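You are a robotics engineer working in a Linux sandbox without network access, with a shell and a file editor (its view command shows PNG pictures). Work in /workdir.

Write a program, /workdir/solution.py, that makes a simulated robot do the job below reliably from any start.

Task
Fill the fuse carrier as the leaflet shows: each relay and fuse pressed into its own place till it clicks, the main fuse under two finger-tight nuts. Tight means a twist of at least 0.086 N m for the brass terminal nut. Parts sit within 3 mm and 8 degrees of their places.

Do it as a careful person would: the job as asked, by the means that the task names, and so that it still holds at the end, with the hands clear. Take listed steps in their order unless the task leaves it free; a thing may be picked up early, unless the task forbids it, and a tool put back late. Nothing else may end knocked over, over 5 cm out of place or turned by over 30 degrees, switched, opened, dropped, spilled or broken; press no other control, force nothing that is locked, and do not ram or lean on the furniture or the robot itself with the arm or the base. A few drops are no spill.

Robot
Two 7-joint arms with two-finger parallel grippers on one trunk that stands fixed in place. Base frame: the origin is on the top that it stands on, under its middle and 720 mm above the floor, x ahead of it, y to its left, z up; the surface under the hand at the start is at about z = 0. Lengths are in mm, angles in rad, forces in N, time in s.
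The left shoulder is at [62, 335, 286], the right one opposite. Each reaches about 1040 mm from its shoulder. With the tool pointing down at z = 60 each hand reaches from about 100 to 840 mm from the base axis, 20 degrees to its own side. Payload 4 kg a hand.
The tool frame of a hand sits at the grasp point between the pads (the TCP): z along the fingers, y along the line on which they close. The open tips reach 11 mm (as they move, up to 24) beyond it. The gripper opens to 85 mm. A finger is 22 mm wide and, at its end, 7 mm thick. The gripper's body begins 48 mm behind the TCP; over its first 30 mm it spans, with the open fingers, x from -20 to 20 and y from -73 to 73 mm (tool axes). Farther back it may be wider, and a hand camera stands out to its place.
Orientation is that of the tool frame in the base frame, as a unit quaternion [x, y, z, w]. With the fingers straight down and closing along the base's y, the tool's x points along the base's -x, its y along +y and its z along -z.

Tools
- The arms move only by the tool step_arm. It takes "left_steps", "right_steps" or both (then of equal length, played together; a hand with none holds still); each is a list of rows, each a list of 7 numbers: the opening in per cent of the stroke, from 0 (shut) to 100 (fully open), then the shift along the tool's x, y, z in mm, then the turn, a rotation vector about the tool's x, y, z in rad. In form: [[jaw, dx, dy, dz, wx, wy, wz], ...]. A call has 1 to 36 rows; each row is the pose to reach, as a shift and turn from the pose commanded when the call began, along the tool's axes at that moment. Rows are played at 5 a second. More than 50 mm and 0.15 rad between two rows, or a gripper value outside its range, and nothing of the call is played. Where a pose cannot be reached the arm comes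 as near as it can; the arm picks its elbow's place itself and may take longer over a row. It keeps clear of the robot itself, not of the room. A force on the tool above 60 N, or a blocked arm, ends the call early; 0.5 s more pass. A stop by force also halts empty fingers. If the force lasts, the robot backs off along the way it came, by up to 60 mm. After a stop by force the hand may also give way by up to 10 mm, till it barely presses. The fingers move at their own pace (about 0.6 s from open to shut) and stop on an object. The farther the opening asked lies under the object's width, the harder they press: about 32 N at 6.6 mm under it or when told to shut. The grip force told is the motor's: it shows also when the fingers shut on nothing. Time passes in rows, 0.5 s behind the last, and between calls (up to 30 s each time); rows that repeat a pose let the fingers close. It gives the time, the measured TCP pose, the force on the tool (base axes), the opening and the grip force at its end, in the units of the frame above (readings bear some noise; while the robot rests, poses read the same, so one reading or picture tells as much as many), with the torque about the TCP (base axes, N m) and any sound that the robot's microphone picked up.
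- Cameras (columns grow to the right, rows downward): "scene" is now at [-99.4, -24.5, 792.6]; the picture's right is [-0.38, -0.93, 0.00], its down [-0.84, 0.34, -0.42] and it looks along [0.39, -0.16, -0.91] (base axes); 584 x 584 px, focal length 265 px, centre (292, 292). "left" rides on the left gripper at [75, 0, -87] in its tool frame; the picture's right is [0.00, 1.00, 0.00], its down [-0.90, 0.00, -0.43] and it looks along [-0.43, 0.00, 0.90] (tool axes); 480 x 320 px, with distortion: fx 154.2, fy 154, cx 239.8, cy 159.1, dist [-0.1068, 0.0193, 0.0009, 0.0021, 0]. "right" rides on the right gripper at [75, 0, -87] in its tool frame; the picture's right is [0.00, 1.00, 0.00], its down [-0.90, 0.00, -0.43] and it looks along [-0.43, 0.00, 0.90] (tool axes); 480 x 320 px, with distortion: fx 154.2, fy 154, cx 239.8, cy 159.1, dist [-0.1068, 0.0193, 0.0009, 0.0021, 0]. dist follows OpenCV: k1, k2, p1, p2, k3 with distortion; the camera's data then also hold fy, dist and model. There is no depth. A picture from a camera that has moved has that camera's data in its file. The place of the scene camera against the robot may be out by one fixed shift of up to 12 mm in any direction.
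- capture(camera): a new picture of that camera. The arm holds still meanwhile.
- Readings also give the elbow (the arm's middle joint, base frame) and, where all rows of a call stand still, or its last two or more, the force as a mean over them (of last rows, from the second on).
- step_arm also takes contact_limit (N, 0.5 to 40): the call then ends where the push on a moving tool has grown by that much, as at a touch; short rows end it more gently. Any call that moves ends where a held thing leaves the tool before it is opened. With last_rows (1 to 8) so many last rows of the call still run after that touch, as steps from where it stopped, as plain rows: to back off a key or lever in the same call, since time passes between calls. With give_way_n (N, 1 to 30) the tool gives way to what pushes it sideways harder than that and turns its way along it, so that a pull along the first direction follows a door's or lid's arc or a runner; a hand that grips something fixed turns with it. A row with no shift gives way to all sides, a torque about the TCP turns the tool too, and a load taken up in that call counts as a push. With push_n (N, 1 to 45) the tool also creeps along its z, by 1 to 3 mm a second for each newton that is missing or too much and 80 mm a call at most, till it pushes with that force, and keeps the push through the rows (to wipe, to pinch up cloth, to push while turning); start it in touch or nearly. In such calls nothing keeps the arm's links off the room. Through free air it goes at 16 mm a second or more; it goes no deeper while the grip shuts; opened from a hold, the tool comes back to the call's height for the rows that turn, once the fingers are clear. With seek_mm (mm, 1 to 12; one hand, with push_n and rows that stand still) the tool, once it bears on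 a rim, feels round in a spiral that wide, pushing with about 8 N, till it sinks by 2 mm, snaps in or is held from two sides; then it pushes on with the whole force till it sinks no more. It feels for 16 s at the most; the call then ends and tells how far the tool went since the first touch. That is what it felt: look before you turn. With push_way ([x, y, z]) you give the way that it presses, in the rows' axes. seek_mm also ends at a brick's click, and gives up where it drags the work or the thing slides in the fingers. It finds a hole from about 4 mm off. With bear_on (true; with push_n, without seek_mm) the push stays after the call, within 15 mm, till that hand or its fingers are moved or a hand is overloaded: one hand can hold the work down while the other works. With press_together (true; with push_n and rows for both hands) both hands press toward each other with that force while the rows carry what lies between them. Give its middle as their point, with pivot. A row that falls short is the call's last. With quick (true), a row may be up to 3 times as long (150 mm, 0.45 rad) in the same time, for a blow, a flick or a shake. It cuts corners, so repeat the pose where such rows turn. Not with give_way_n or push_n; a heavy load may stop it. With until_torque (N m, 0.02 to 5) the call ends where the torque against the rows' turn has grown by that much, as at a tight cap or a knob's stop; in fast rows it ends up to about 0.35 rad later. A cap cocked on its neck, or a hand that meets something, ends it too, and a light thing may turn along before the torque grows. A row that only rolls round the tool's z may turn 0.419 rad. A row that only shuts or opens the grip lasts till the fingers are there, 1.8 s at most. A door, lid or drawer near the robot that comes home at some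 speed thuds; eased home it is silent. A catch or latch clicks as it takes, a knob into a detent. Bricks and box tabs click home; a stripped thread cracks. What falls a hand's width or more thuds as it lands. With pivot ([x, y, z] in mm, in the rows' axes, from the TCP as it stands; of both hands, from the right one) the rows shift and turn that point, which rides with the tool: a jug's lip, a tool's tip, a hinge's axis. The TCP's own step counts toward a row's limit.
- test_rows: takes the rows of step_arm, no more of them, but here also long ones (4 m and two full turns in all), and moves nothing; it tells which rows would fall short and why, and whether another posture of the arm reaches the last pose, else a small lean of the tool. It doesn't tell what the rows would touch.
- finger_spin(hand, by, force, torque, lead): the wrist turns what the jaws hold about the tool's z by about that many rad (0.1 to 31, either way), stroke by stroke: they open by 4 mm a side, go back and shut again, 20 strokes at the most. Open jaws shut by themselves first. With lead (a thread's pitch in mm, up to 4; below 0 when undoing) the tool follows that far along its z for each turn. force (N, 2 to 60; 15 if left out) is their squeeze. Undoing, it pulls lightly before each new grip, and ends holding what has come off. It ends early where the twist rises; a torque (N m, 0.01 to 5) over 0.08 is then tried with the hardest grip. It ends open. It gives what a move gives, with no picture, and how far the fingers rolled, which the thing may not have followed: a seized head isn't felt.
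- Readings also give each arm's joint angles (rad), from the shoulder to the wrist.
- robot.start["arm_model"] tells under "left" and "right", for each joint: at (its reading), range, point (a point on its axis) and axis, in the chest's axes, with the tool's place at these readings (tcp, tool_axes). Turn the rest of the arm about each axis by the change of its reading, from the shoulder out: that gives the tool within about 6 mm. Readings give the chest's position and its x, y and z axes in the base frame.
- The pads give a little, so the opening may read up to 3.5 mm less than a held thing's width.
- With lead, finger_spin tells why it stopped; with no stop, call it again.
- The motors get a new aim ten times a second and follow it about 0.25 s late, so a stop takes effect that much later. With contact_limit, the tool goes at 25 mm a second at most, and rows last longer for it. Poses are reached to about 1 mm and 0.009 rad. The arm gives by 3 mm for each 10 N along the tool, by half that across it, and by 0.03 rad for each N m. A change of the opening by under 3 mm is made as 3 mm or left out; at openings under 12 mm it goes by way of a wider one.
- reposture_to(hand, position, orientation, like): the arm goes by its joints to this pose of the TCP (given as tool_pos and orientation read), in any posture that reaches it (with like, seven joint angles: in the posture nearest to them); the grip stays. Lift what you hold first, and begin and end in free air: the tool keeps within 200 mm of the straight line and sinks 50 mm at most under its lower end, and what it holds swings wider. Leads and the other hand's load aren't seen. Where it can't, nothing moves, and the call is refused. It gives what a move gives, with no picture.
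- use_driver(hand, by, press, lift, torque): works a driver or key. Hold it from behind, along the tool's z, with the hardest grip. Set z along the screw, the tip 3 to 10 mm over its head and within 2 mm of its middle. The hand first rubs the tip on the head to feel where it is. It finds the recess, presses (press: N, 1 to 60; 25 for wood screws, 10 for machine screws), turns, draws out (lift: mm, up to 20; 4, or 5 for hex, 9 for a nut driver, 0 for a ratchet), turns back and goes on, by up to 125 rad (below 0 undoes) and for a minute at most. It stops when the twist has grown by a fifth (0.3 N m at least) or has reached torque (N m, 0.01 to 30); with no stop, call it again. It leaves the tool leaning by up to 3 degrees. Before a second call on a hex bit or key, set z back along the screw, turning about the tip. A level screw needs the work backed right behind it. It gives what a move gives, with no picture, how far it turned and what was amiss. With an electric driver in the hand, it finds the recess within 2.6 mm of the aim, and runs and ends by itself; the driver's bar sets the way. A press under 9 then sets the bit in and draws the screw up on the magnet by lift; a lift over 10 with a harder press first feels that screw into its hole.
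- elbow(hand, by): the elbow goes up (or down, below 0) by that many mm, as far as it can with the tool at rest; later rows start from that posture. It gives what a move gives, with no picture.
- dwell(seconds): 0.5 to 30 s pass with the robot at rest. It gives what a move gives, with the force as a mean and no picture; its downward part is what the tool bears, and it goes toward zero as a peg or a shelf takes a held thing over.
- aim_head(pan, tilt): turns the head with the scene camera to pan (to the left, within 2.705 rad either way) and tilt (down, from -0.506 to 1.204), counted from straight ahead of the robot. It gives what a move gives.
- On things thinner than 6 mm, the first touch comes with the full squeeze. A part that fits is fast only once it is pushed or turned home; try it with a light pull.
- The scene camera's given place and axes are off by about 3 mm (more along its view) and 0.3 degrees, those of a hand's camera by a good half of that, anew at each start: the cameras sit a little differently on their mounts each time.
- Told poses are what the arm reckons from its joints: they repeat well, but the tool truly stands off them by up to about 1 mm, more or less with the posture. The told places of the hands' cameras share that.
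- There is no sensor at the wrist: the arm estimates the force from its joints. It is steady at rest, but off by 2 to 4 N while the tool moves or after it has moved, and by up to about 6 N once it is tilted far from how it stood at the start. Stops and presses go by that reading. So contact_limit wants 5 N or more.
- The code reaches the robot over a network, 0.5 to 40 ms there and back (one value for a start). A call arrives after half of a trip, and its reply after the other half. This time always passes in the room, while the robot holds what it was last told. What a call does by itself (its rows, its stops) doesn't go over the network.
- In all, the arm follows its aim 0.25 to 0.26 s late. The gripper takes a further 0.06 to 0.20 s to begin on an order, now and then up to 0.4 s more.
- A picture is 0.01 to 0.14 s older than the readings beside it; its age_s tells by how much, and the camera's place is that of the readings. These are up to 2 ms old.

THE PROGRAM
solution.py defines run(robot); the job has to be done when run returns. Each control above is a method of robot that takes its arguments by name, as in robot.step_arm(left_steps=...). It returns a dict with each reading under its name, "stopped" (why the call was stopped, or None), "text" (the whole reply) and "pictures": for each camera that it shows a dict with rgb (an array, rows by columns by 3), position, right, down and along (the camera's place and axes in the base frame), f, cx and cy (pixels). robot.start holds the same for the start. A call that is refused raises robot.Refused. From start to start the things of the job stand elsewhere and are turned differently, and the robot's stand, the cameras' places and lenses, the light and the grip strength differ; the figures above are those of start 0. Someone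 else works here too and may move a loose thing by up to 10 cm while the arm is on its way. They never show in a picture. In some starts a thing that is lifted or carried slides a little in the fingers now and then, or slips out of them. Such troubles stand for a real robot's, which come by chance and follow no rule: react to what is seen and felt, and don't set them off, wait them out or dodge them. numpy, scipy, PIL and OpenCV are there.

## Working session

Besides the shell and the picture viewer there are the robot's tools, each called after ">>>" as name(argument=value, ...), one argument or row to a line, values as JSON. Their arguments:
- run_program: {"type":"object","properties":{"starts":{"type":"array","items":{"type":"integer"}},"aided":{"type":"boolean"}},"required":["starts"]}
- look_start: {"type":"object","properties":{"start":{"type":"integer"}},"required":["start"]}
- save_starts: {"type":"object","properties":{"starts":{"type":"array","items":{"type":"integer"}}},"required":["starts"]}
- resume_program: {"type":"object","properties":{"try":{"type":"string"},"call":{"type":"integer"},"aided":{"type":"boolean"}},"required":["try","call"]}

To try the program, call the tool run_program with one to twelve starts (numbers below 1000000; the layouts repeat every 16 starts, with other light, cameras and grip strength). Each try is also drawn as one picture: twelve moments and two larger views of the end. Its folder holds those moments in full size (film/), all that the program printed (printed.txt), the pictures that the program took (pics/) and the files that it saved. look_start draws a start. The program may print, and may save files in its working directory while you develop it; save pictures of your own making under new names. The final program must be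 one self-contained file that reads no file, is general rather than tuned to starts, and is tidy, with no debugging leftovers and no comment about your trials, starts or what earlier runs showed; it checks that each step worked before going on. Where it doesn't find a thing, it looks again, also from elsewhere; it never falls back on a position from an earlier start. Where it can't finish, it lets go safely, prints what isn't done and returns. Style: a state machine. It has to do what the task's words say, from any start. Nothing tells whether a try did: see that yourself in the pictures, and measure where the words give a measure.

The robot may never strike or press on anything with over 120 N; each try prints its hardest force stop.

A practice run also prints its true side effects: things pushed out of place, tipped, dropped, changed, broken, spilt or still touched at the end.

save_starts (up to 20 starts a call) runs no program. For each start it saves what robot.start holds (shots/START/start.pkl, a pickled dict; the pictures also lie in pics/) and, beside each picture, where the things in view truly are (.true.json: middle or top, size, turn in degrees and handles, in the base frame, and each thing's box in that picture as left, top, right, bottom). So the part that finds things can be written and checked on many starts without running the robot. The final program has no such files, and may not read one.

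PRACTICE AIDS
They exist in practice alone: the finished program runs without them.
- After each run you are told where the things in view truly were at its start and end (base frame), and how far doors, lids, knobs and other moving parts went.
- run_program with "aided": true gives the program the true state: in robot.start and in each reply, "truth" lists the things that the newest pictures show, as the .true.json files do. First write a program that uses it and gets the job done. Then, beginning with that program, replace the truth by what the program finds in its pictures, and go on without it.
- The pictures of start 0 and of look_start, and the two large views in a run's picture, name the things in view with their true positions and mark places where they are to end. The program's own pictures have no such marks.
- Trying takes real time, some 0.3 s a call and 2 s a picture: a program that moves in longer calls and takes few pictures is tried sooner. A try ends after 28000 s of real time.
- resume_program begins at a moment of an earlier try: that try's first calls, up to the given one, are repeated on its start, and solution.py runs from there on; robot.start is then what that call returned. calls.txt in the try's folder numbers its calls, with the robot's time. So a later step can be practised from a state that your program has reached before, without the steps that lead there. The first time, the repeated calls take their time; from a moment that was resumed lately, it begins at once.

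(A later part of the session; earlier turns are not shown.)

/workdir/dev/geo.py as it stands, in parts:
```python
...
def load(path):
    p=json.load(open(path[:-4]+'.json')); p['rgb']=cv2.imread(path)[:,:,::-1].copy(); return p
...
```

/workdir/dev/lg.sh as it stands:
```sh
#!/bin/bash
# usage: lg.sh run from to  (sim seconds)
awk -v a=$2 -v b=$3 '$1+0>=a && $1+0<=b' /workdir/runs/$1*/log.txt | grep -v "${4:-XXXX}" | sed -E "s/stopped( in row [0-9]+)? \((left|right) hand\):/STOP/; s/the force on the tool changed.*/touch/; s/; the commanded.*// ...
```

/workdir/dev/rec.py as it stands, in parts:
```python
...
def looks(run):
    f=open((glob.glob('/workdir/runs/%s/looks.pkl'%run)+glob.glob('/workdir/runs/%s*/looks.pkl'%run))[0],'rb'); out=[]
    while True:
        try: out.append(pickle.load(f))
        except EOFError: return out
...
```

```bash
cd /workdir; ls runs/023_start70 runs/023_start70/film; cat src/10_base.py | sed -n 1,110p | grep -n "LEAFLET" ; grep -n -A22 "^LEAFLET" src/15_shapes.py; W=170 dev/lg.sh 023_start70 640 900 "step_arm\|reposture" | head -70
```

```text
runs/023_start70:
calls.txt
film
film.png
joints.txt
log.txt
looks.pkl
pics
printed.txt
solution.py

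runs/023_start70/film:
00_0s.png
01_92s.png
02_197s.png
03_312s.png
04_603s.png
05_928s.png
06_1272s.png
07_1742s.png
08_2380s.png
09_2781s.png
10_3246s.png
11_3608s.png
97:LEAFLET = (
98-    [(MAIN, "red", 0, -107.5), (NUT, "brass", -25.4, -107.5), (NUT, "brass", 25.4, -107.5)]
99-    + [(RELAY, colour, 40, 76 - 45 * i) for i, colour in enumerate(("black", "grey", "black", "blue"))]
100-    + [(CARTRIDGE, colour, 45 - 45 * i, 119) for i, colour in enumerate(("pink", "green", "yellow"))]
101-    + [(BLADE, colour, -35, 81 - 23 * i)
102-       for i, colour in enumerate(("green", "yellow", "red", "orange", "yellow", "blue", "green"))])
103-
104-# The carrier's frame lies in the middle of its top. Openings are x, y and their half sizes.
105-CARRIER_HEIGHT = 42.0
106-OPENINGS = np.array(
107-    [(x, y, 7, 8) for kind, _, x, y in LEAFLET if kind is CARTRIDGE]
108-    + [(x + dx, y + dy, hx, hy) for kind, _, x, y in LEAFLET if kind is RELAY
109-       for dx, dy, hx, hy in ((0, 8.4, 4.4, 1.7), (0, -8.4, 4.4, 1.7), (8, 0, 1.7, 4.4), (-8.4, 0, 4.4, 1.7))]
110-    + [(x + dx, y, 5.3, 1.7) for kind, _, x, y in LEAFLET if kind is BLADE for dx in (-8, 8)])
111-HOUSING = block(0, 0, 68.5, 135, -36, 0)
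112-STUDS = [disc(x, y, radius, 0, high) for kind, _, x, y in LEAFLET if kind is NUT
113-         for radius, high in ((9, 5), (4, 21.5))]
114-CABLE = np.array([(64, 50, -12), (88, 44, -14), (108, 22, -20), (118, 0, -24), (120, -42, -24)], float)
115-CARRIER = ([HOUSING, block(0, 0, 71.5, 157, -42, -36)]
116-           + [disc(x, y, 6, -36, -31) for x in (-58, 58) for y in (-147, 147)]
117-           + [rod(a - 3 * unit(b - a), b + 3 * unit(b - a), 9) for a, b in zip(CABLE, CABLE[1:])])
118-
119-# The rack's frame lies in the middle of its top, the leaflet's in the middle of its foot.
--
124:LEAFLET_STAND = [SHEET, block(120, 0, 75, 224, 0, 60), block(160, 0, 35, 224, 60, 170)]
125-
126-# The robot's own post and mast, in the base frame.
127-POST = [disc(0, 0, 49, 0, 80), block(-16, 0, 95, 24, 76, 106), rod((-30, 0, 100), (-140, 0, 740), 40),
128-        block(-150, 0, 70, 100, 740, 850)]
129-
130-CAMERA_MOUNT = pose((75, 0, -87.2), Rotation.from_matrix(
131-    np.array([Y, (-0.9026, 0, -0.4305), (-0.4305, 0, 0.9026)]).T).as_matrix())
132-FULL_GAP = 85.0
133-PAD_HALF = 11.0
134-
135-
136-def tip_reach(gap):
137-    """How far the finger tips stand beyond the TCP at an opening."""
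138-    return math.sqrt(57.5 ** 2 - (gap / 2 - 5.7) ** 2) - 33
139-
140-
141-@functools.lru_cache(maxsize=None)
142-def hand_solids(gap):
143-    """The gripper and its camera in the tool frame; the fingers come first."""
144-    tip, half = tip_reach(gap), gap / 2
145-    finger = [(11, half, half + 7.5, tip - 5, tip), (11, half, half + 12.5, tip - 31, tip - 5),
146-              (14, half, half + 22, tip - 38, tip - 31), (20, half, half + 35, tip - 48, tip - 38),
 640.2 #329 s l 9 [303.9 -181.2 80.2] gap 14.9 F [-1.3 -0.9 0. ] j7 1.80
 641.5 #330 s l 3 [304. -181.2 80.1] gap 22.4 F [-1.6 -0.4 0. ] j7 1.80
 642.5 #331 s l 2 [304.9 -181.2 101.4] gap 22.4 F [-1.3 1.7 -1.1] j7 1.81
 643.8 #332 s l 4 [304.4 -181.9 163.8] gap 22.4 F [0.3 1.3 2.3] j7 1.83
 643.8 STATE done brass nut for (25, -108) step 2 cpu 39
 643.8 STATE next_step step 2 cpu 39
 643.8 STATE find black relay for (40, 76) step 3 cpu 39
 643.8 STATE inspect step 3 cpu 39
 646.7 #333 R l 0 [139.8 1.4 141.8] gap 22.4 F [-1.6 0.6 -1. ] j7 1.10 span 0.77 off 0.06 dt 2.9
 648.4 #334 s l 3 [139.7 1.7 141.4] gap 85.3 F [-1. 0.6 0.1] j7 1.09
 648.4 #335 look 34 left
 650.8 #336 s l 9 [139.8 1.5 141.6] gap 85.3 F [-4.3 -1.6 1.7] j7 0.50
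 650.8 #337 look 35 left
 650.8 examine black relay [61.1 1.3 23.2] -> black relay m0.70 at [53.1 -2.9 17.9] z[0.97, 0.21, -0.13] | err [-79.9 -12.9 3.9] yaw 170.0 tilt 90 WRONG
 650.8 - gone green blade fuse [137.3 -97.7 4.5]
 650.8 + new black relay m0.96 at [168.3 7.1 14. ] z[1.0, -0.05, 0.0] | err [35.3 -2.9 0. ] yaw 170.0 tilt 90 WRONG
 650.8 STATE inspect step 3 cpu 41
 654.2 #338 R l 0 [177.8 -108.8 148.6] gap 85.3 F [-0.9 -1.2 0.1] j7 0.99 span 0.50 off 0.01 dt 3.4
 656.3 #339 R l 0 [84.8 -74.1 135.8] gap 85.3 F [-0.1 0.1 1.3] j7 1.38 span 0.45 off 0.01 dt 2.1
 657.4 #340 s l 3 [85. -74.2 135.9] gap 85.3 F [-0.1 0.2 1.2] j7 1.38
 657.4 #341 look 36 left
 659.7 #342 s l 9 [84.3 -74.8 136.3] gap 85.3 F [-0.5 0.8 1.7] j7 0.81
 659.7 #343 look 37 left
 659.7 examine black relay [53.1 -2.9 17.9] -> black relay m0.69 at [43.4 -7.7 14.5] z[0.99, 0.14, 0.03] | err [-89.6 -17.7 0.5] yaw 170.0 tilt 90 WRONG
 659.7 - gone black relay [168.3 7.1 14. ]
 659.7 + new green blade fuse m0.89 at [137.3 -98. 4.5] z[0.21, 0.98, 0.0] | yellow cartridge fuse err [-47.7 -8. -1.5] yaw -171.0 tilt 90 WRONG
 659.7 STATE inspect step 3 cpu 42
 662.5 #344 R l 0 [11.2 -135.9 169.6] gap 85.3 F [0.3 0. -0.5] j7 1.06 span 0.25 off 0.01 dt 2.8
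 664.0 #345 R l 0 [69.8 -81.3 132.7] gap 85.3 F [-2.3 0.5 -0.2] j7 1.34 span 0.29 off 0.01 dt 1.5
 665.1 #346 s l 3 [69.7 -81.3 132.6] gap 85.3 F [-1.7 0.6 1. ] j7 1.35
 665.1 #347 look 38 left
 667.4 #348 s l 9 [69.5 -81.7 132.8] gap 85.3 F [-2.2 -1.1 0.6] j7 1.93
 667.4 #349 look 39 left
 667.4 examine black relay [43.4 -7.7 14.5] -> None
 667.4 STATE find black relay for (40, 76) step 3 cpu 43
 667.4 STATE inspect step 3 cpu 43
 669.4 #350 R l 0 [280.1 8.5 165.3] gap 85.3 F [-1.2 0.1 0.8] j7 1.88 span 0.38 off 0.01 dt 2.0
 671.0 #351 R l 0 [236. 142.1 91.1] gap 85.3 F [-2.6 -0.8 1.8] j7 1.80 span 0.36 off 0.03 dt 1.6
 672.1 #352 s l 3 [236.3 141.9 90.8] gap 85.3 F [-2.5 -0.3 2.3] j7 1.80
 672.1 #353 look 40 left
 674.5 #354 s l 9 [236.2 141.8 91.2] gap 85.3 F [0.6 2.1 1.7] j7 2.35
 674.5 #355 look 41 left
 674.5 examine black relay [194. 194.5 14. ] -> black relay m0.74 at [199.5 197.8 14. ] z[0.12, -0.99, 0.0] | err [0.5 -0.2 0. ] yaw 97.0 tilt 90
 674.5 STATE pick step 3 cpu 43
 677.7 #356 s r 2 [311.7 -561.7 395. ] gap 42.4 F [0.6 1.3 -0.7] j7 -2.42
 680.8 #357 R l 0 [396.7 335.9 175.9] gap 85.3 F [-1.8 0. 1.1] j7 2.37 span 0.90 off 0.02 dt 3.1
 683.5 #358 R r 0 [374.6 77.2 216.4] gap 42.4 F [1.7 1.1 -1. ] j7 -2.49 span 0.74 off 0.01 dt 2.7
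 685.5 #359 R r 0 [200.9 192.4 101.7] gap 42.4 F [0.6 0.6 -1.1] j7 -2.50 span 0.22 off 0.00 dt 2.0
 689.8 #360 s r 13 cl8 [200.9 192.2 31.1] gap 42.4 F [-0.1 1.7 0.5] j7 -2.46
 691.1 #361 s r 3 [200.1 192.7 31.2] gap 28.1 F [1.3 2.1 -0.3] j7 -2.46
 692.6 #362 s r 5 cl12 [199.9 192.2 46.9] gap 28.1 F [0.5 2.3 -1.4] j7 -2.47
 693.9 #363 s r 4 [199.9 192.1 101.5] gap 28.1 F [1. 1.4 -1.5] j7 -2.50
 693.9 STATE carry step 3 right cpu 45
 693.9 grasp w 28.0 tip [0. 6.7 5.1] z [0.0, 1.0, 0.0] y [1.0, -0.0, 0.0] False
 693.9 STATE hand_over step 3 right cpu 45
 698.9 #364 R r 0 [228.1 168.9 214.6] gap 28.1 F [0.1 2.8 -1.5] j7 -1.30 span 1.20 off 0.04 dt 5.0
 700.2 #365 s l 2 [396.5 335.5 175.7] gap 42.4 F [-1.7 -0.1 1.1] j7 2.37
 705.7 #366 R l 0 [299.8 215.7 233.7] gap 42.1 F [-3. -0.7 -0.8] j7 0.70 span 1.67 off 0.02 dt 5.5
 705.7 #367 look 42 right
 705.7 #368 look 43 left
 705.7 grip moved [0. -0. -0.2] turned [-0. 0. 0.] black relay m0.74 at [227.7 173.6 197.3] z[0.79, 0.47, 0.4] | err [-0.3 -0.4 0.3] yaw -117.0 tilt 66 x[0.58, -0.78, -0.
 710.1 #369 s l 13 cl8 [244.4 183.2 206. ] gap 42.1 F [-1.2 0.2 0.4] j7 0.73
 711.5 #370 s l 3 [244.6 183.3 205.9] gap 28.1 F [-1.1 1.2 0.5] j7 0.73
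 713.0 #371 s r 3 [228.1 168.9 214.6] gap 38.9 F [-0.2 2.7 -0.6] j7 -1.30
 714.3 #372 s r 4 [213.6 139.7 276.4] gap 38.9 F [-0.2 1.6 -1.7] j7 -1.13
 714.3 #373 look 44 left
 714.3 #374 look 45 right
 714.3 grip moved [0. -0. 0.] turned [0. 0.1 -0. ] black relay m0.74 at [227.6 173.5 197.5] z[0.79, 0.47, 0.4] | err [-0.4 0.5 -0.5] yaw -117.0 tilt 66 x[0.58, -0.78, -0.
 714.3 STATE carry step 3 left cpu 47
 714.3 grasp w 28.0 tip [0.3 -0. -2.7] z [0.0, -0.0, -1.0] y [-0.0, -1.0, 0.0] False
```

```bash
cd /workdir; W=190 dev/lg.sh 023_start70 740 1000 "#" | grep -v "STATE find" | head -50; python3 - <<'E'
import pickle
L=pickle.load(open('runs/023_start70/looks.pkl','rb'))
print(type(L),len(L)); 
x=L[0]; print(type(x), x.keys() if isinstance(x,dict) else [type(i) for i in x])
E
cat dev/rec.py
```

```text
 741.7 STATE done black relay for (40, 76) step 3 cpu 47
 741.7 STATE next_step step 3 cpu 47
 741.7 STATE inspect step 4 cpu 47
 748.2 examine grey relay [132.4 10.1 14. ] -> black relay m1.01 at [158.5 18.8 14. ] z[-0.86, -0.51, 0.0] | err [25.5 8.8 0. ] yaw 170.0 tilt 90 WRONG
 748.2 + new black relay m1.01 at [176.7 20.1 14. ] z[0.16, 0.99, 0.0] | green cartridge fuse err [23.7 -36.9 8. ] yaw -86.0 tilt 90 WRONG
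 769.2 - gone black relay [158.5 18.8 14. ]
 769.2 + new grey relay m0.79 at [131.9 10.6 14. ] z[0.98, -0.21, 0.0] | black relay err [-1.1 0.6 0. ] yaw 170.0 tilt 90 WRONG
 769.2 STATE inspect step 4 cpu 49
 776.5 examine grey relay [131.9 10.6 14. ] -> black relay m1.02 at [147.1 9.2 17.1] z[-0.99, -0.12, 0.01] | err [14.1 -0.8 3.1] yaw 170.0 tilt 90 WRONG
 786.8 - gone black relay [176.7 20.1 14. ]
 792.0 + new grey relay m0.93 at [456.4 13.1 14. ] z[0.63, -0.77, 0.0] | err [-0.6 6.1 0. ] yaw -140.0 tilt 90 WRONG
 792.0 STATE inspect step 4 cpu 51
 799.9 examine grey relay [456.4 13.1 14. ] -> black relay m0.72 at [456.3 7.7 13. ] z[0.77, 0.64, 0.0] | grey relay err [-0.7 0.7 -1. ] yaw -140.0 tilt 90 WRONG
 799.9 + new red blade fuse m0.70 at [373.3 -149.7 17.1] z[0.0, 0.0, 1.0] | err [5.3 5.3 12.1] yaw -113.0 tilt 90 WRONG
 814.7 - gone blue blade fuse [13.8 -219. 4.5]
 814.7 + new blue blade fuse m0.95 at [12.9 -218.8 4.5] z[0.84, 0.54, 0.0] | err [-0.1 0.2 -0.5] yaw -148.0 tilt 90
 820.1 + new red blade fuse m0.78 at [373. -161. 17.1] z[0.0, 0.0, 1.0] | err [5. -6. 12.1] yaw -113.0 tilt 90 WRONG
 833.2 + new black relay m1.01 at [135. 14.8 14. ] z[-0.87, 0.5, 0.0] | err [2. 4.8 0. ] yaw 170.0 tilt 90 WRONG
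 894.9 - gone green cartridge fuse [153.2 57.3 6. ]
 894.9 + new green cartridge fuse m0.68 at [156.1 55.1 13.5] z[0.0, -0.0, -1.0] | err [3.1 -1.9 7.5] yaw -86.0 tilt 90 WRONG
 894.9 + new black relay m0.85 at [174.6 15.1 14. ] z[-0.0, -1.0, 0.0] | err [41.6 5.1 0. ] yaw 170.0 tilt 90 WRONG
 934.8 + new red blade fuse m0.72 at [363.5 -162.1 17.1] z[-0.0, 0.0, -1.0] | err [-4.5 -7.1 12.1] yaw -113.0 tilt 90 WRONG
 962.2 + new yellow blade fuse m0.60 at [292.5 -314.8 4.5] z[1.0, -0.06, 0.0] | orange blade fuse err [22.5 -76.8 -1.5] yaw -90.0 tilt 95 WRONG
 966.3 + new black relay m0.54 at [338.4 -708.8 14. ] z[0.87, 0.5, 0.0] | yellow blade fuse err [-75.6 -285.8 9. ] yaw 2.0 tilt 90 WRONG
 981.4 - gone black relay [135. 14.8 14. ]
<class 'dict'> 11
# rebuilds recorded looks
exec(open('/workdir/dev/ld.py').read())
KINDS={k.name:k for k in (MAIN,NUT,RELAY,CARTRIDGE,BLADE)}
def looks(run):
    f=open((glob.glob('/workdir/runs/%s/looks.pkl'%run)+glob.glob('/workdir/runs/%s*/looks.pkl'%run))[0],'rb'); out=[]
    while True:
        try: out.append(pickle.load(f))
        except EOFError: return out
def thing_of(p):
    if not p: return None
    t=Thing(KINDS[p[0]],p[1],p[2].copy(),p[3]); t.blur,t.examined=p[4:6]; return t
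def pic_of(rec): return {**rec['picture'],'rgb':cv2.imdecode(rec['picture']['rgb'],-1)}
def rig_at(rec,mounts=None):
    rig=Rig(FR(rec['readings'])); room=rig.room
    room.bench,room.carrier,room.leaflet,room.rack,loose,fitted=rec['room']
    room.loose=[thing_of(p) for p in loose]; room.fitted={s:Thing(*LEAFLET[s][:2],room.place(s)) for s in fitted}
    for i,(a,(m,tc,load,grip)) in enumerate(zip(rig.arms,rec['arms'])): a.mount_error,a.top_colour,a.load,a.grip=m if mounts is None else mounts[i],tc,thing_of(load),grip
    return rig
def view_of(rec,mounts=None):
    rig=rig_at(rec,mounts); return rig,rig.view(pic_of(rec),rig.arms[HANDS.index(rec['hand'])])
def near_truth(rec,p): return min(rec['truth'],key=lambda t:np.linalg.norm(np.array(t['centre'])-p)) if rec['truth'] else None
def recalibrated(L):
    mounts=[]; fits=[]
    for k in (0,3):
        views=[view_of(r,[np.eye(4)]*2)[1] for r in L[k:k+3]]; c=L[k]['room'][1]
        s=[openings_in(v,c,30) for v in views]
        c,m=fit_carrier(views,s,c,(20,20,0.7,0.002,0.002,0.1),(2,2,3,0.005,0.005,0.005)); mounts.append(m); fits.append((c,views,s))
    return mounts,fitsTraceback (most recent call last):
  File "<stdin>", line 4, in <module>
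KeyError: 0
```

View /workdir/runs/023_start70/film.png

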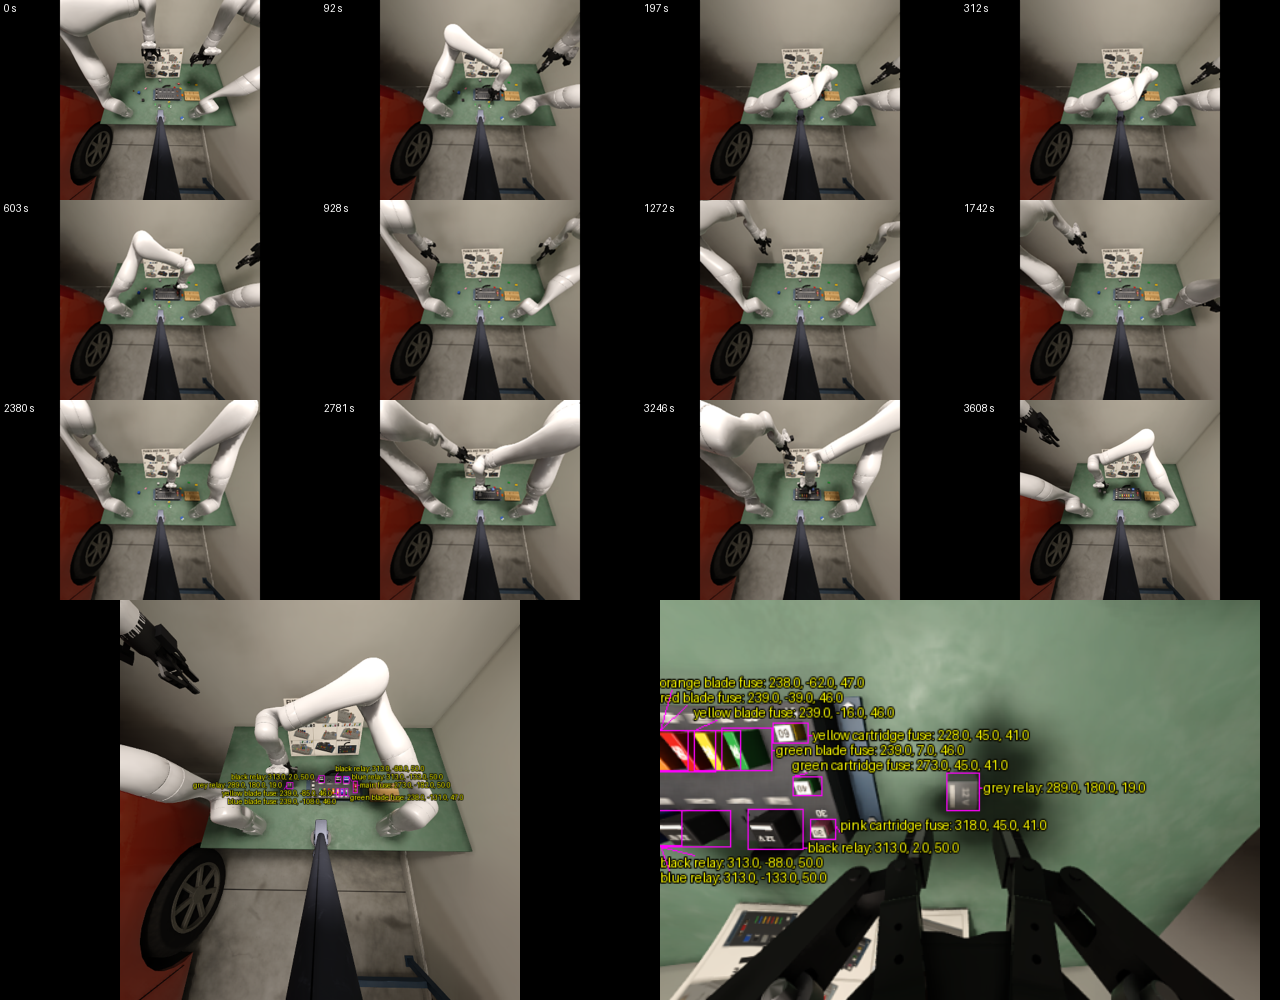

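```bash
cd /workdir; cat src/40_parts.py
```

```text
# ---------------------------------------------------------------- finding the parts

# Colours as shares of red, green and blue, after the picture is balanced on the bench's top.
SHARES = {"red": (0.68, 0.17, 0.15), "orange": (0.595, 0.305, 0.1), "brass": (0.485, 0.375, 0.14),
          "yellow": (0.495, 0.41, 0.095), "green": (0.195, 0.555, 0.25), "blue": (0.14, 0.28, 0.58),
          "pink": (0.425, 0.262, 0.313)}
PLAIN = ("black", "grey")


def hue_and_strength(shares):
    """Polar coordinates of colours about a point between grey and the top's green."""
    shares = np.asarray(shares, np.float32)
    red, green, blue = np.moveaxis(shares - np.float32((0.322, 0.354, 0.324)), -1, 0)
    a, b = (2 * red - green - blue) / math.sqrt(6), (green - blue) / math.sqrt(2)
    return np.arctan2(b, a), np.hypot(a, b)


class Tints:
    """What each pixel of a view says for and against the parts' materials."""

    def __init__(self, view, top_light):
        tone = view.rgb / top_light
        soft = cv2.GaussianBlur(tone, (0, 0), 0.6) + 0.03
        shares = soft / soft.sum(axis=2, keepdims=True)
        self.hue, self.strength = hue_and_strength(shares)
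        green, light = shares[..., 1] - 1 / 3, tone.mean(axis=2)
        weight = ((np.abs(green - 0.05) < 0.028) & (self.strength < 0.09) & (light > 0.4) & (view.bare > 0))

        def nearby(values, usual):
            sums = [cv2.GaussianBlur(cv2.resize(image, None, fx=0.25, fy=0.25, interpolation=cv2.INTER_AREA), (0, 0), 4)
                    for image in (values * weight, weight.astype(np.float32))]
            return cv2.resize((sums[0] + 0.01 * usual) / (sums[1] + 0.01), light.shape[::-1])

        self.light = light / nearby(light, TOP_TONE.mean())
        self.whiteness = tone.min(axis=2)
        self.vivid = ramp(self.strength, 0.06, 0.12)
        green = green / nearby(green, 0.052)
        self.glaring_green = ramp(green * np.minimum(self.light, 1.6), 1.5, 2.0) * ramp(green, 1.0, 1.3)
        self.top = (ramp(green, 0.25, 0.75) * ramp(self.light, 0.25, 0.45) * ramp(self.light, 1.7, 1.3)
                    * ramp(self.strength, 0.17, 0.1) * (1 - self.glaring_green))
        self.free, self.bare = view.free.astype(np.float32), (view.bare | view.rack_top).astype(np.float32)
        wooden = self.hue[(view.rack > 0) & (np.abs(self.hue - 0.46) < 0.15) & (self.strength > 0.1)]
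        wooden = ramp(np.abs(self.hue - (np.median(wooden) if len(wooden) > 200 else 0.46)), 0.12, 0.06)
        self.wood = view.rack * np.where(view.rack_top, wooden * ramp(self.strength, 0.36, 0.3),
                                         np.maximum(wooden, ramp(self.strength, 0.22, 0.16)))
        root = cv2.GaussianBlur(np.sqrt(tone + 0.02), (0, 0), 0.5)
        self.slopes = [cv2.Sobel(root, -1, *way, ksize=1) / 2 for way in ((1, 0), (0, 1))]
        self.cache = {}

    def own(self, colour):
        """How surely each pixel has a colour."""
        if colour in PLAIN:
            return (1 - self.top) * (1 - self.vivid) * self.bare
        off = np.abs(wrap(self.hue - hue_and_strength(SHARES[colour])[0]))
        own = ramp(off, 0.36, 0.2) * self.vivid
        if colour == "green":
            own = np.maximum(own * ramp(self.strength, 0.1, 0.17), ramp(off, 0.6, 0.4) * self.glaring_green)
        if colour in ("orange", "brass", "yellow"):
            own *= 1 - self.wood
        if colour == "blue":
            own *= np.maximum(self.bare, ramp(self.strength, 0.17, 0.22))
        return own * self.free

    def evidence(self, colour):
        """Two channels from -1 to 1: for a body of a colour, and for metal or white."""
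        if colour not in self.cache:
            own, pale = self.own(colour), (1 - self.top) * (1 - self.vivid)
            other = 0.3 * self.free * (self.vivid if colour in PLAIN else 1)
            against = self.top * self.free
            if colour == "brass":
                own = np.maximum(own, 0.8 * pale * ramp(self.light, 1.2, 1.6) * self.bare)
            body = own - (1 - own) * np.maximum(against, other)
            metal = 0.7 * (pale * self.bare - np.maximum(against, self.vivid * self.free) * (1 - pale))
            self.cache[colour] = np.dstack([body, metal]).astype(np.float32)
        return self.cache[colour]


PAINTS = {"body": (255, 0), "print": (255, 0), "metal": (0, 255), "cap": (0, 255), "hole": (0, 0)}


@functools.lru_cache(maxsize=None)
def paint_list(kind):
    solids = kind.solids + kind.marks
    corners = [solid.corners() for solid in solids]
    return solids, np.vstack(corners), np.cumsum([0] + [len(c) for c in corners])


def paint(view, kind, frame):
    """How a part would show: its cover of the pixels by body and by metal, and where that patch begins."""
    solids, corners, ends = paint_list(kind)
    pixels = view.project(apply(frame, corners))
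    low = np.floor(pixels.min(axis=0)).astype(int) - 1
    width, height = np.minimum(np.ceil(pixels.max(axis=0)).astype(int) + 2 - low, 200)
    fine = np.round(((pixels - low + 0.5) * 4 - 0.5) * 4).astype(np.int32)
    canvas = np.zeros((4 * height, 4 * width, 2), np.uint8)
    eye = (view.eye - frame[:3, 3]) @ frame[:3, :3]

    def layer(i):
        """The body lies at 0; what sticks out of a face is before or behind it as that face is seen or not."""
        centre = solids[i].frame[:3, 3]
        if i == 0:
            return 0
        axis = np.abs((centre - solids[0].frame[:3, 3]) / (solids[0].half + solids[0].radius)).argmax()
        outward = np.sign(centre[axis] - solids[0].frame[axis, 3])
        before = outward * (eye[axis] - solids[0].frame[axis, 3]) > solids[0].half[axis] + solids[0].radius * (axis < 2)
        return i if before else i - len(solids)

    for i in sorted(range(len(solids)), key=layer):
        cv2.fillConvexPoly(canvas, cv2.convexHull(fine[ends[i]:ends[i + 1]]), PAINTS[solids[i].material], shift=2)
    return cv2.resize(canvas, (width, height), interpolation=cv2.INTER_AREA).astype(np.float32) / 255, low


def patch(image, low, shape):
    """A piece of an image, with zeros beyond its border."""
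    out = np.zeros(tuple(shape[:2]) + image.shape[2:], np.float32)
    x0, y0 = np.maximum(low, 0)
    x1, y1 = np.minimum(low + shape[1::-1], image.shape[1::-1])
    if x1 > x0 and y1 > y0:
        out[y0 - low[1]:y1 - low[1], x0 - low[0]:x1 - low[0]] = image[y0:y1, x0:x1]
    return out


def support(views, kind, colour, frame):
    """The evidence for a part in a frame, and the most that the views could give, both in pixels."""
    total = most = 0.0
    for view in views:
        cover, low = paint(view, kind, frame)
        total += float((cover * patch(view.tints.evidence(colour), low, cover.shape)).sum())
        most += float((cover[..., 0] * patch(view.tints.free, low, cover.shape)).sum()
                      + 0.4 * (cover[..., 1] * patch(view.tints.bare, low, cover.shape)).sum())
    return total, most


@functools.lru_cache(maxsize=None)
def edge_list(kind):
    """Points on a part's edges, with the edges' directions and the normals of the faces that meet there."""
    rows = []
    for solid in kind.solids + kind.marks:
        centre, half = solid.frame[:3, 3], solid.half
        if solid.radius:
            for out, side in itertools.product(spins(np.arange(18) * math.pi / 9, 2)[:, 0], (Z, -Z)):
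                inward = -1 if solid.material == "hole" else 1
                rows.append((centre + solid.radius * out + half * side, np.cross(Z, out), inward * out, side))
            continue
        for axis, one, two in itertools.product(range(3), (1, -1), (1, -1)):
            along, a, b = np.roll(np.eye(3), -axis, axis=0) * [[1], [one], [two]]
            count = int(half[axis] / (1.3 if half.min() > 2 else 2.2))
            rows += [(centre + half * (a + b + along * (2 * k + 1 - count) / count), along, a, b) for k in range(count)]
    return np.array(rows).transpose(1, 0, 2)


def edge_gauge(views, kind, frame):
    """A function that tells, for frames near a given one, how sharply the views show a part's edges (0 to 1)."""
    points, ways, ones, twos = edge_list(kind)
    body, probes = Bulk(kind.solids), []
    for view in views:
        sight = apply(inverse(frame), view.eye) - points
        sight /= np.linalg.norm(sight, axis=1, keepdims=True)
        seen = np.maximum((sight * ones).sum(axis=1), (sight * twos).sum(axis=1)) > 0.03
        seen &= (body.distance(points + np.array([1, 3, 6, 10, 15, 22])[:, None, None] * sight) > 0).all(axis=0)
        seen &= view.shows(apply(frame, points))
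        run = view.project(apply(frame, points + ways)) - view.project(apply(frame, points))
        if seen.any():
            probes.append((view, points[seen], (run / (np.linalg.norm(run, axis=1, keepdims=True) + 0.05))[seen]))

    def sharpness(trial):
        values = []
        for view, local, run in probes:
            across, down = (view.sample(slope, apply(trial, local)[None], cv2.INTER_CUBIC)[0] for slope in view.tints.slopes)
            step = np.linalg.norm(across * run[:, 1:] - down * run[:, :1], axis=1)
            values.append(step / (step + 0.12))
        return float(np.concatenate(values).mean()) if values else 0.0

    return sharpness


@functools.lru_cache(maxsize=None)
def relay_print():
    """The stripe and the "12 V" on a relay's top at a pixel to the millimetre; rows go with x, columns with y."""
    canvas = np.zeros((280, 260), np.uint8)
    for stroke in ([(206, 184), (189, 194), (189, 134)], [(91, 194), (65, 134), (39, 194)],
                   [(163, 182), (153, 193), (136, 193), (129, 176), (162, 136), (125, 136)]):
        cv2.polylines(canvas, [np.array(stroke)], False, 255, 13)
    cv2.rectangle(canvas, (16, 24), (242, 73), 255, -1)
    return cv2.GaussianBlur(cv2.resize(canvas, (26, 28), interpolation=cv2.INTER_AREA).astype(np.float32), (0, 0), 0.8)


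def print_match(views, kind, frame, play=7):
    """The views' votes for the print on a relay's top, each 0.2 at the most; a bare face votes against it.

    A print that shows aside from its place, within some play, counts for less.
    """
    top, votes = frame @ pose(Z * (RELAY.high[2] + 0.5)), 0.0
    points = level_grid(top, np.arange(-13.5 - play, 14 + play), np.arange(-12.5 - play, 13 + play))
    aside = np.maximum(np.hypot(*np.mgrid[-play:play + 1, -play:play + 1]) - 1, 0)
    for view in views if kind is RELAY else ():
        sight = ramp(unit(view.eye - top[:3, 3]) @ top[:3, 2] / view.scale(top[:3, 3]), 0.2, 0.55)
        seen = sight > 0 and view.shows(points)
        if sight > 0 and seen[play:-play, play:-play].mean() > 0.65:
            white = view.sample(view.tints.whiteness, points)
            white = np.log(cv2.GaussianBlur(np.where(seen, white, np.median(white[seen])), (0, 0), 0.6) + 0.05)
            stripe, text = (cv2.matchTemplate(white[a:b + 2 * play, 1:-1], relay_print()[a:b, 1:-1], cv2.TM_CCOEFF_NORMED)
                            for a, b in ((1, 10), (12, 23)))
            match = np.minimum(cv2.dilate(stripe, np.ones((3, 3))) - 0.1, text)
            votes += 0.2 * sight * max((np.minimum((match - 0.4) / 0.3, 1) - 0.08 * aside).max(), -0.6)
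    return votes


def gauge(views, thing, frame):
    """A function that rates frames near a given one by a part's edges and colours."""
    sharpness, size = edge_gauge(views, thing.kind, frame), max(support(views, *thing.sort, thing.frame)[1], 1)
    return lambda trial: sharpness(trial) + 0.25 * support(views, *thing.sort, trial)[0] / size


def turns_of(thing):
    """The frames in which a part's body takes up about the same room as now; the present one comes first."""
    core, size = pose((thing.kind.low + thing.kind.high) / 2), thing.kind.high - thing.kind.low
    rotations = sorted(Rotation.create_group("O").as_matrix().round(), key=np.trace, reverse=True)
    return [thing.frame @ core @ pose(rotation=rotation) @ inverse(core) for rotation in rotations
            if np.abs(np.abs(rotation) @ size - size).max() < 2.5]


def best_turn(views, thing, frames):
    """Of frames that fit a part's body alike, the one that pins, cap and print bear out; in doubt the first.

    A face counts as bare only if it shows no print in any turn.
    """
    votes = np.array([print_match(views, thing.kind, frame) for frame in frames])
    ups = np.array([frame[:3, 2] for frame in frames])
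    alike = ups @ ups.T > 0.9
    rates = np.maximum(votes, np.minimum(np.where(alike, votes, -1).max(axis=1), 0)) + 0.02 * alike[0]
    rates[0] += 0.02
    return frames[np.argmax(rates + [gauge(views, thing, frame)(frame) for frame in frames])]


def resting_frames(kind, ground):
    """The turns in which a part may lie on a level top, each with its height and the index of that way to lie."""
    for index, up in enumerate(kind.rests):
        rotation = turn_onto(up, Z)
        height = -(kind.corners @ up).min()
        if ground == RACK_HEIGHT and kind is BLADE and up[2] > 0:
            height = kind.seat
        half_turn = abs(up[2]) > 0.5 or kind is MAIN
        yaws = [0] if kind is NUT and half_turn else np.arange(12 if half_turn else 24) * math.pi / 12
        for yaw in yaws:
            yield index, pose(Z * (ground + height), turn(Z * yaw) @ rotation)


def ground_under(view, pixel, room):
    """Where the ray of a pixel meets the top that it shows."""
    for frame, half in room.tops():
        point = view.hit(pixel, frame[2, 3] + 6)
        if (np.abs(apply(inverse(frame), point)[:2]) < half - 3).all():
            return frame[2, 3]
    return 0.0


def guesses(view, pixel, ground, sort):
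    """The best frame of a sort of part near a pixel for each way that it may lie, with its evidence."""
    kind, colour = sort
    evidence, best = view.tints.evidence(colour), {}
    for index, frame in resting_frames(kind, ground):
        core = apply(frame, (kind.low + kind.high) / 2)
        centre = view.hit(pixel, core[2])
        frame = moved(frame, centre - core)
        cover, low = paint(view, kind, frame)
        play = math.ceil(7 / view.scale(centre))
        field = patch(evidence, low - play, np.add(cover.shape[:2], 2 * play))
        match = cv2.matchTemplate(field, cover, cv2.TM_CCORR)
        if match.max() > best.get(index, (0,))[0]:
            shift = np.array(np.unravel_index(match.argmax(), match.shape)[::-1]) - play
            best[index] = (match.max(), moved(frame, view.hit(pixel + shift, core[2]) - centre))
    return [(value * (0.9 if index else 1), index, frame) for index, (value, frame) in best.items()]


def settled(views, sort, frame):
    """Refines the frame of a part that lies flat, by its colours."""
    def frame_at(v):
        return twisted(moved(frame, (v[0], v[1], 0)), Z * v[2])

    return frame_at(climb(lambda v: support(views, *sort, frame_at(v))[0], np.zeros(3), (1.5, 1.5, 0.1), 2)[0])


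def sharpen(views, thing, props):
    """Refines a lying part's frame by its edges and rates it. Near one of the props it may lean or lie higher."""
    kind, frame = thing.kind, thing.frame
    if kind is RELAY:
        frame = best_turn(views, thing, [other for other in turns_of(thing) if (other[2, 2] > 0.7) == (frame[2, 2] > 0.7)])
    ground, rating = apply(frame, kind.corners)[:, 2].min(), gauge(views, thing, frame)
    ray = thing.middle - np.mean([view.eye for view in views], axis=0)

    def frame_at(v):
        x, y, yaw, lift, *lean = np.pad(v, (0, 6 - len(v)))
        trial = twisted(twisted(moved(frame, (x, y, 0)), Z * yaw), (*lean, 0))
        return moved(trial, ray / ray[2] * (ground + abs(lift) - apply(trial, kind.corners)[:, 2].min()))

    def score(v):
        stray = 0.005 * abs(v[3]) + 0.04 * math.hypot(*v[4:]) if len(v) > 3 else 0
        return rating(frame_at(v)) - stray

    best = climb(score, np.zeros(3), (0.8, 0.8, 0.06), 3)[0]
    if props.distance(apply(frame, kind.corners)).min() < 4:
        leans = itertools.product((0, 0.25, -0.25, 0.5, -0.5), repeat=2)
        starts = [(*best, 0, *lean) for lean in leans] + [(*best, lift, 0, 0) for lift in (6, 12, 18)]
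        best = max((climb(score, start, (0.8, 0.8, 0.06, 1.5, 0.1, 0.1), 3) for start in
                    sorted(starts, key=score)[-2:]), key=lambda result: result[1])[0]
    thing.frame = frame_at(best)
    return score(best) + print_match(views, kind, thing.frame)


def colours_of(view, blob):
    """The colours that a blob of pixels may have, each with a weight."""
    tints = view.tints
    strength = tints.strength[blob]
    if np.median(tints.vivid[blob]) < 0.5:
        light = np.median(tints.light[blob])
        return {"black": ramp(light, 1.7, 0.7) ** 0.5, "grey": ramp(light, 0.55, 0.95) ** 0.5}
    sound = strength >= np.percentile(strength, 60)
    hue = np.angle((strength * np.exp(1j * tints.hue[blob]))[sound].sum())
    return {colour: 1 - (wrap(hue - hue_and_strength(shares)[0]) / 0.55) ** 2 for colour, shares in SHARES.items()}


def identify(views, blob, room):
    """The parts and ways to lie that a blob of the first view may show, the best first."""
    view = views[0]
    depth = cv2.distanceTransform(blob.astype(np.uint8), cv2.DIST_L2, 3)
    pixel = np.array(ndimage.center_of_mass(np.maximum(depth - 0.6 * depth.max(), 0))[::-1])
    weights, ground = colours_of(view, blob), ground_under(view, pixel, room)
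    sorts = [sort for sort in room.wanted() if weights.get(sort[1], 0) > 0.5]
    ranked = sorted(((value * weights[sort[1]], index, sort, frame) for sort in sorts
                     for value, index, frame in guesses(view, pixel, ground, sort)), key=lambda guess: -guess[0])
    things = []
    for rough, index, sort, frame in ranked[:3 + len(views)]:
        if rough > 0.65 * ranked[0][0]:
            frame = settled(views, sort, frame)
            total, most = support(views, *sort, frame)
            things.append(Thing(*sort, frame, total / max(most, 1)))
            things[-1].weight = total * weights[sort[1]] * (0.9 if index else 1)
    things.sort(key=lambda thing: -thing.weight)
    for thing in things:
        thing.others, thing.blur = sorts, view.scale(thing.middle)
    return things if things and things[0].merit > 0.4 else []


def blobs_in(view, room):
    """Masks of the patches that may be loose parts, the most vivid colours first, each with its place."""
    tints = view.tints
    clear = 1 - view.cover(room.fitted_solids() + placed(STUDS, room.carrier) + placed([SHEET], room.leaflet), 2.5)
    for colours, least in ((("green",), 70), (("blue",), 70), (("red", "pink"), 70), (("yellow", "brass"), 60),
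                           (("orange",), 70), (("black",), 380)):
        mask = (np.max([tints.own(colour) for colour in colours], axis=0) > 0.5) & (clear > 0)
        mask = cv2.morphologyEx(mask.astype(np.uint8), cv2.MORPH_CLOSE, np.ones((3, 3), np.uint8))
        count, labels, stats, centres = cv2.connectedComponentsWithStats(mask)
        for i in np.nonzero(stats[1:, 4] > 8)[0] + 1:
            place = view.hit(centres[i], 6)
            if room.on_bench(place, 0) and least < stats[i, 4] * view.scale(place) ** 2 < 9000:
                yield labels == i, place


def sees_well(view, places, mask=None):
    """Which places on the bench a view shows from above, near enough and with their surroundings."""
    around = np.asarray(places)[..., None, :] + [(14, 0, 0), (-14, 0, 0), (0, 14, 0), (0, -14, 0)]
    return (view.slant(places) < 0.9) & (view.scale(places) < 2.9) & view.shows(around, mask).all(axis=-1)


def take_stock(view, room):
    """Brings the list of loose parts up to date with a view."""
    taken = np.zeros_like(view.free)
    for thing in list(room.loose):
        total, most = support([view], *thing.sort, thing.frame)
        if sees_well(view, thing.middle, view.bare) and (total < 0.2 * most or view.scale(thing.middle) < 0.7 * thing.blur):
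            room.loose.remove(thing)
        else:
            taken |= view.cover(thing.solids(), 4)
    for blob, place in blobs_in(view, room):
        for _ in range(2):
            rest = blob & (taken == 0)
            if rest.sum() < 0.35 * blob.sum() or not sees_well(view, place):
                break
            found = identify([view], rest, room)
            if not found or any(apart(found[0].frame, other.frame)[0] < 8 for other in room.loose):
                break
            room.loose.append(found[0])
            taken |= view.cover(found[0].solids(), 4)


def examine(views, thing, room):
    """What two near views show at the place of a loose part, or None."""
    for view, second in (views, views[::-1]):
        others = view.cover([solid for other in room.loose if other is not thing for solid in other.solids()], 0)
        near = view.cover([disc(*thing.middle[:2], 22, thing.middle[2] - 8, thing.middle[2] + 14)], 0) > others
        blobs = [blob & (others == 0) for blob, _ in blobs_in(view, room) if (blob & near).sum() > 0.25 * blob.sum()]
        for blob in sorted(blobs, key=lambda blob: -(view.tints.own(thing.colour) * blob * near).sum())[:2]:
            found = identify([view, second], blob, room)
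            if found:
                props, most = Bulk(room.solids(but=thing)[1:]), found[0].weight
                return max((one for one in found if one.weight > 0.7 * most),
                           key=lambda one: sharpen(views, one, props) + 0.6 * one.weight / most)
    return None


def judge_shade(views, thing, wanted):
    """Lets the views vote on whether a relay is black or grey. Glare and shadow, which mislead, keep a vote small."""
    points = level_grid(pose(thing.top), *[np.arange(-8, 9, 2)] * 2)
    lights = [np.percentile(view.sample(view.tints.light, points), 30) for view in views if view.shows(points).all()]
    thing.shade += float((np.clip((np.array(lights) - 1.04) / 0.38, -1, 1) ** 3).sum())
    if (RELAY, PLAIN[thing.shade > 0]) in wanted:
        thing.colour = PLAIN[thing.shade > 0]


def held_frame(views, thing, tool, gap):
    """Where a held part sits. It is taken to be where it was, unless the views clearly show otherwise.

    It may lie another way round, or have slid and swung between the pads. One view only tells a relay's turn.
    """
    size = thing.kind.high - thing.kind.low
    turns = [frame for frame in turns_of(thing) if abs(np.abs(tool[:3, 1] @ frame[:3, :3]) @ size - gap) < 1]
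    telling = (RELAY, CARTRIDGE, BLADE) if len(views) > 1 else (RELAY,)
    frame = best_turn(views, thing, turns) if turns and thing.kind in telling else thing.frame
    if len(views) == 1:
        return frame
    rating, pivot = gauge(views, thing, frame), apply(tool, Z * (tip_reach(gap) - 5))

    def frame_at(v):
        swing = turn(tool[:3, 1] * v[0] / 25)
        return pose(pivot + swing @ (frame[:3, 3] - pivot) + tool[:3, ::2] @ v[1:], swing @ frame[:3, :3])

    def score(v):
        return rating(frame_at(v)) + print_match(views, thing.kind, frame_at(v)) - 0.003 * np.linalg.norm(v)

    starts = sorted(itertools.product((0, -5, 5, -10, 10), *[(0, -2.5, 2.5, -5, 5)] * 2), key=score)[-3:]
    best, top = max((climb(score, start, np.ones(3), 3) for start in starts), key=lambda result: result[1])
    unmoved = max(map(score, itertools.product((0, -1.2, 1.2), repeat=3)))
    return frame_at(best) if top > unmoved + 0.03 else frame
```

```bash
cd /workdir; W=150 dev/lg.sh 023_start70 740 802 "XXX" | grep "look\|examine"; cat dev/v8.py dev/z5.py
```

```text
 745.9 #392 look 47 left
 748.2 #394 look 48 left
 748.2 examine grey relay [132.4 10.1 14. ] -> black relay m1.01 at [158.5 18.8 14. ] z[-0.86, -0.51, 0.0] | err [25.5 8.8 0. ] yaw 170.0 tilt 90 WRON
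 753.7 #397 look 49 right
 758.5 #400 look 50 right
 769.2 #405 look 51 right
 774.2 #409 look 52 right
 776.5 #411 look 53 right
 776.5 examine grey relay [131.9 10.6 14. ] -> black relay m1.02 at [147.1 9.2 17.1] z[-0.99, -0.12, 0.01] | err [14.1 -0.8 3.1] yaw 170.0 tilt 90 WRO
 786.8 #416 look 54 left
 792.0 #420 look 55 left
 797.5 #423 look 56 left
 799.9 #425 look 57 left
 799.9 examine grey relay [456.4 13.1 14. ] -> black relay m0.72 at [456.3 7.7 13. ] z[0.77, 0.64, 0.0] | grey relay err [-0.7 0.7 -1. ] yaw -140.0 ti
# v8.py RUN n n n ... : crops of the held part (or the step's thing) in those looks
exec(open('/workdir/dev/rec.py').read())
import sys
ims=[]; N=int(__import__('os').environ.get('N',80)); K=int(__import__('os').environ.get('K',3))
for arg in sys.argv[1:]:
    if '_' in arg: L=looks(arg); run=arg; continue
    r=L[int(arg)]; rig,v=view_of(r); th=next((a.load for a in rig.arms if a.load),None) or thing_of(r['thing'])
    c=v.project(th.middle).round().astype(int)-N//2
    im=patch(v.rgb,c,np.array((N,N))); im=cv2.resize(255*(im/255)**0.7,None,fx=K,fy=K,interpolation=cv2.INTER_CUBIC).clip(0,255).astype(np.uint8)
    for p in apply(th.frame,th.kind.solids[0].corners()): cv2.circle(im,tuple(((v.project(p)+0.5-c)*K).astype(int)),2,(255,0,255),-1)
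    cv2.putText(im,'%s %s %s %s'%(run[9:],arg,r['state'][:6],r['hand'][0]),(2,12),0,.42,(255,255,0),1,cv2.LINE_AA); ims.append(im)
save('a',grid(ims,int(__import__('os').environ.get('C',5))))
# usage: z5.py run look...  -> whole pictures with the furniture drawn in
import sys
exec(open('/workdir/dev/rec.py').read())
L=looks(sys.argv[1]); ims=[]
for n in map(int,sys.argv[2:]):
    rig,v=view_of(L[n]); im=np.clip(255*(v.rgb/255)**0.7,0,255).astype(np.uint8); im=cv2.resize(im,None,fx=1.5,fy=1.5,interpolation=cv2.INTER_CUBIC)
    for s in rig.room.furniture():
        cc=s.corners(); m=len(cc)//2
        for ring in (cc[:m],cc[m:]):
            pts=np.vstack([np.linspace(a,b,12) for a,b in zip(ring,np.roll(ring,-1,0))]); p=((v.project(pts)+.5)*1.5-.5).round().astype(np.int32)
            for q in p[::2]: cv2.circle(im,tuple(map(int,q)),1,(255,255,0),-1)
    cv2.putText(im,'%d %s'%(n,v.eye.round()),(2,12),0,.45,(255,0,0),1); ims.append(im)
print(rig.room.carrier[:3,3],rig.room.leaflet[:3,3],turn_of(rig.room.leaflet[:3,:3]).round(2).tolist(),rig.room.rack[:3,3])
save('a',grid(ims,2))
```

```bash
cd /workdir; N=110 K=3 C=4 python3 dev/v8.py 023_start70 34 35 47 48 52 53 56 57; cp tmp/a.png tmp/b.png; python3 dev/z5.py 023_start70 47 52 56 57
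```

```text
[273.1 -74.3  42. ] [506.6 -23.3   0. ] [0.0, 0.0, 0.04] [ 258.1 -347.3   18. ]
```

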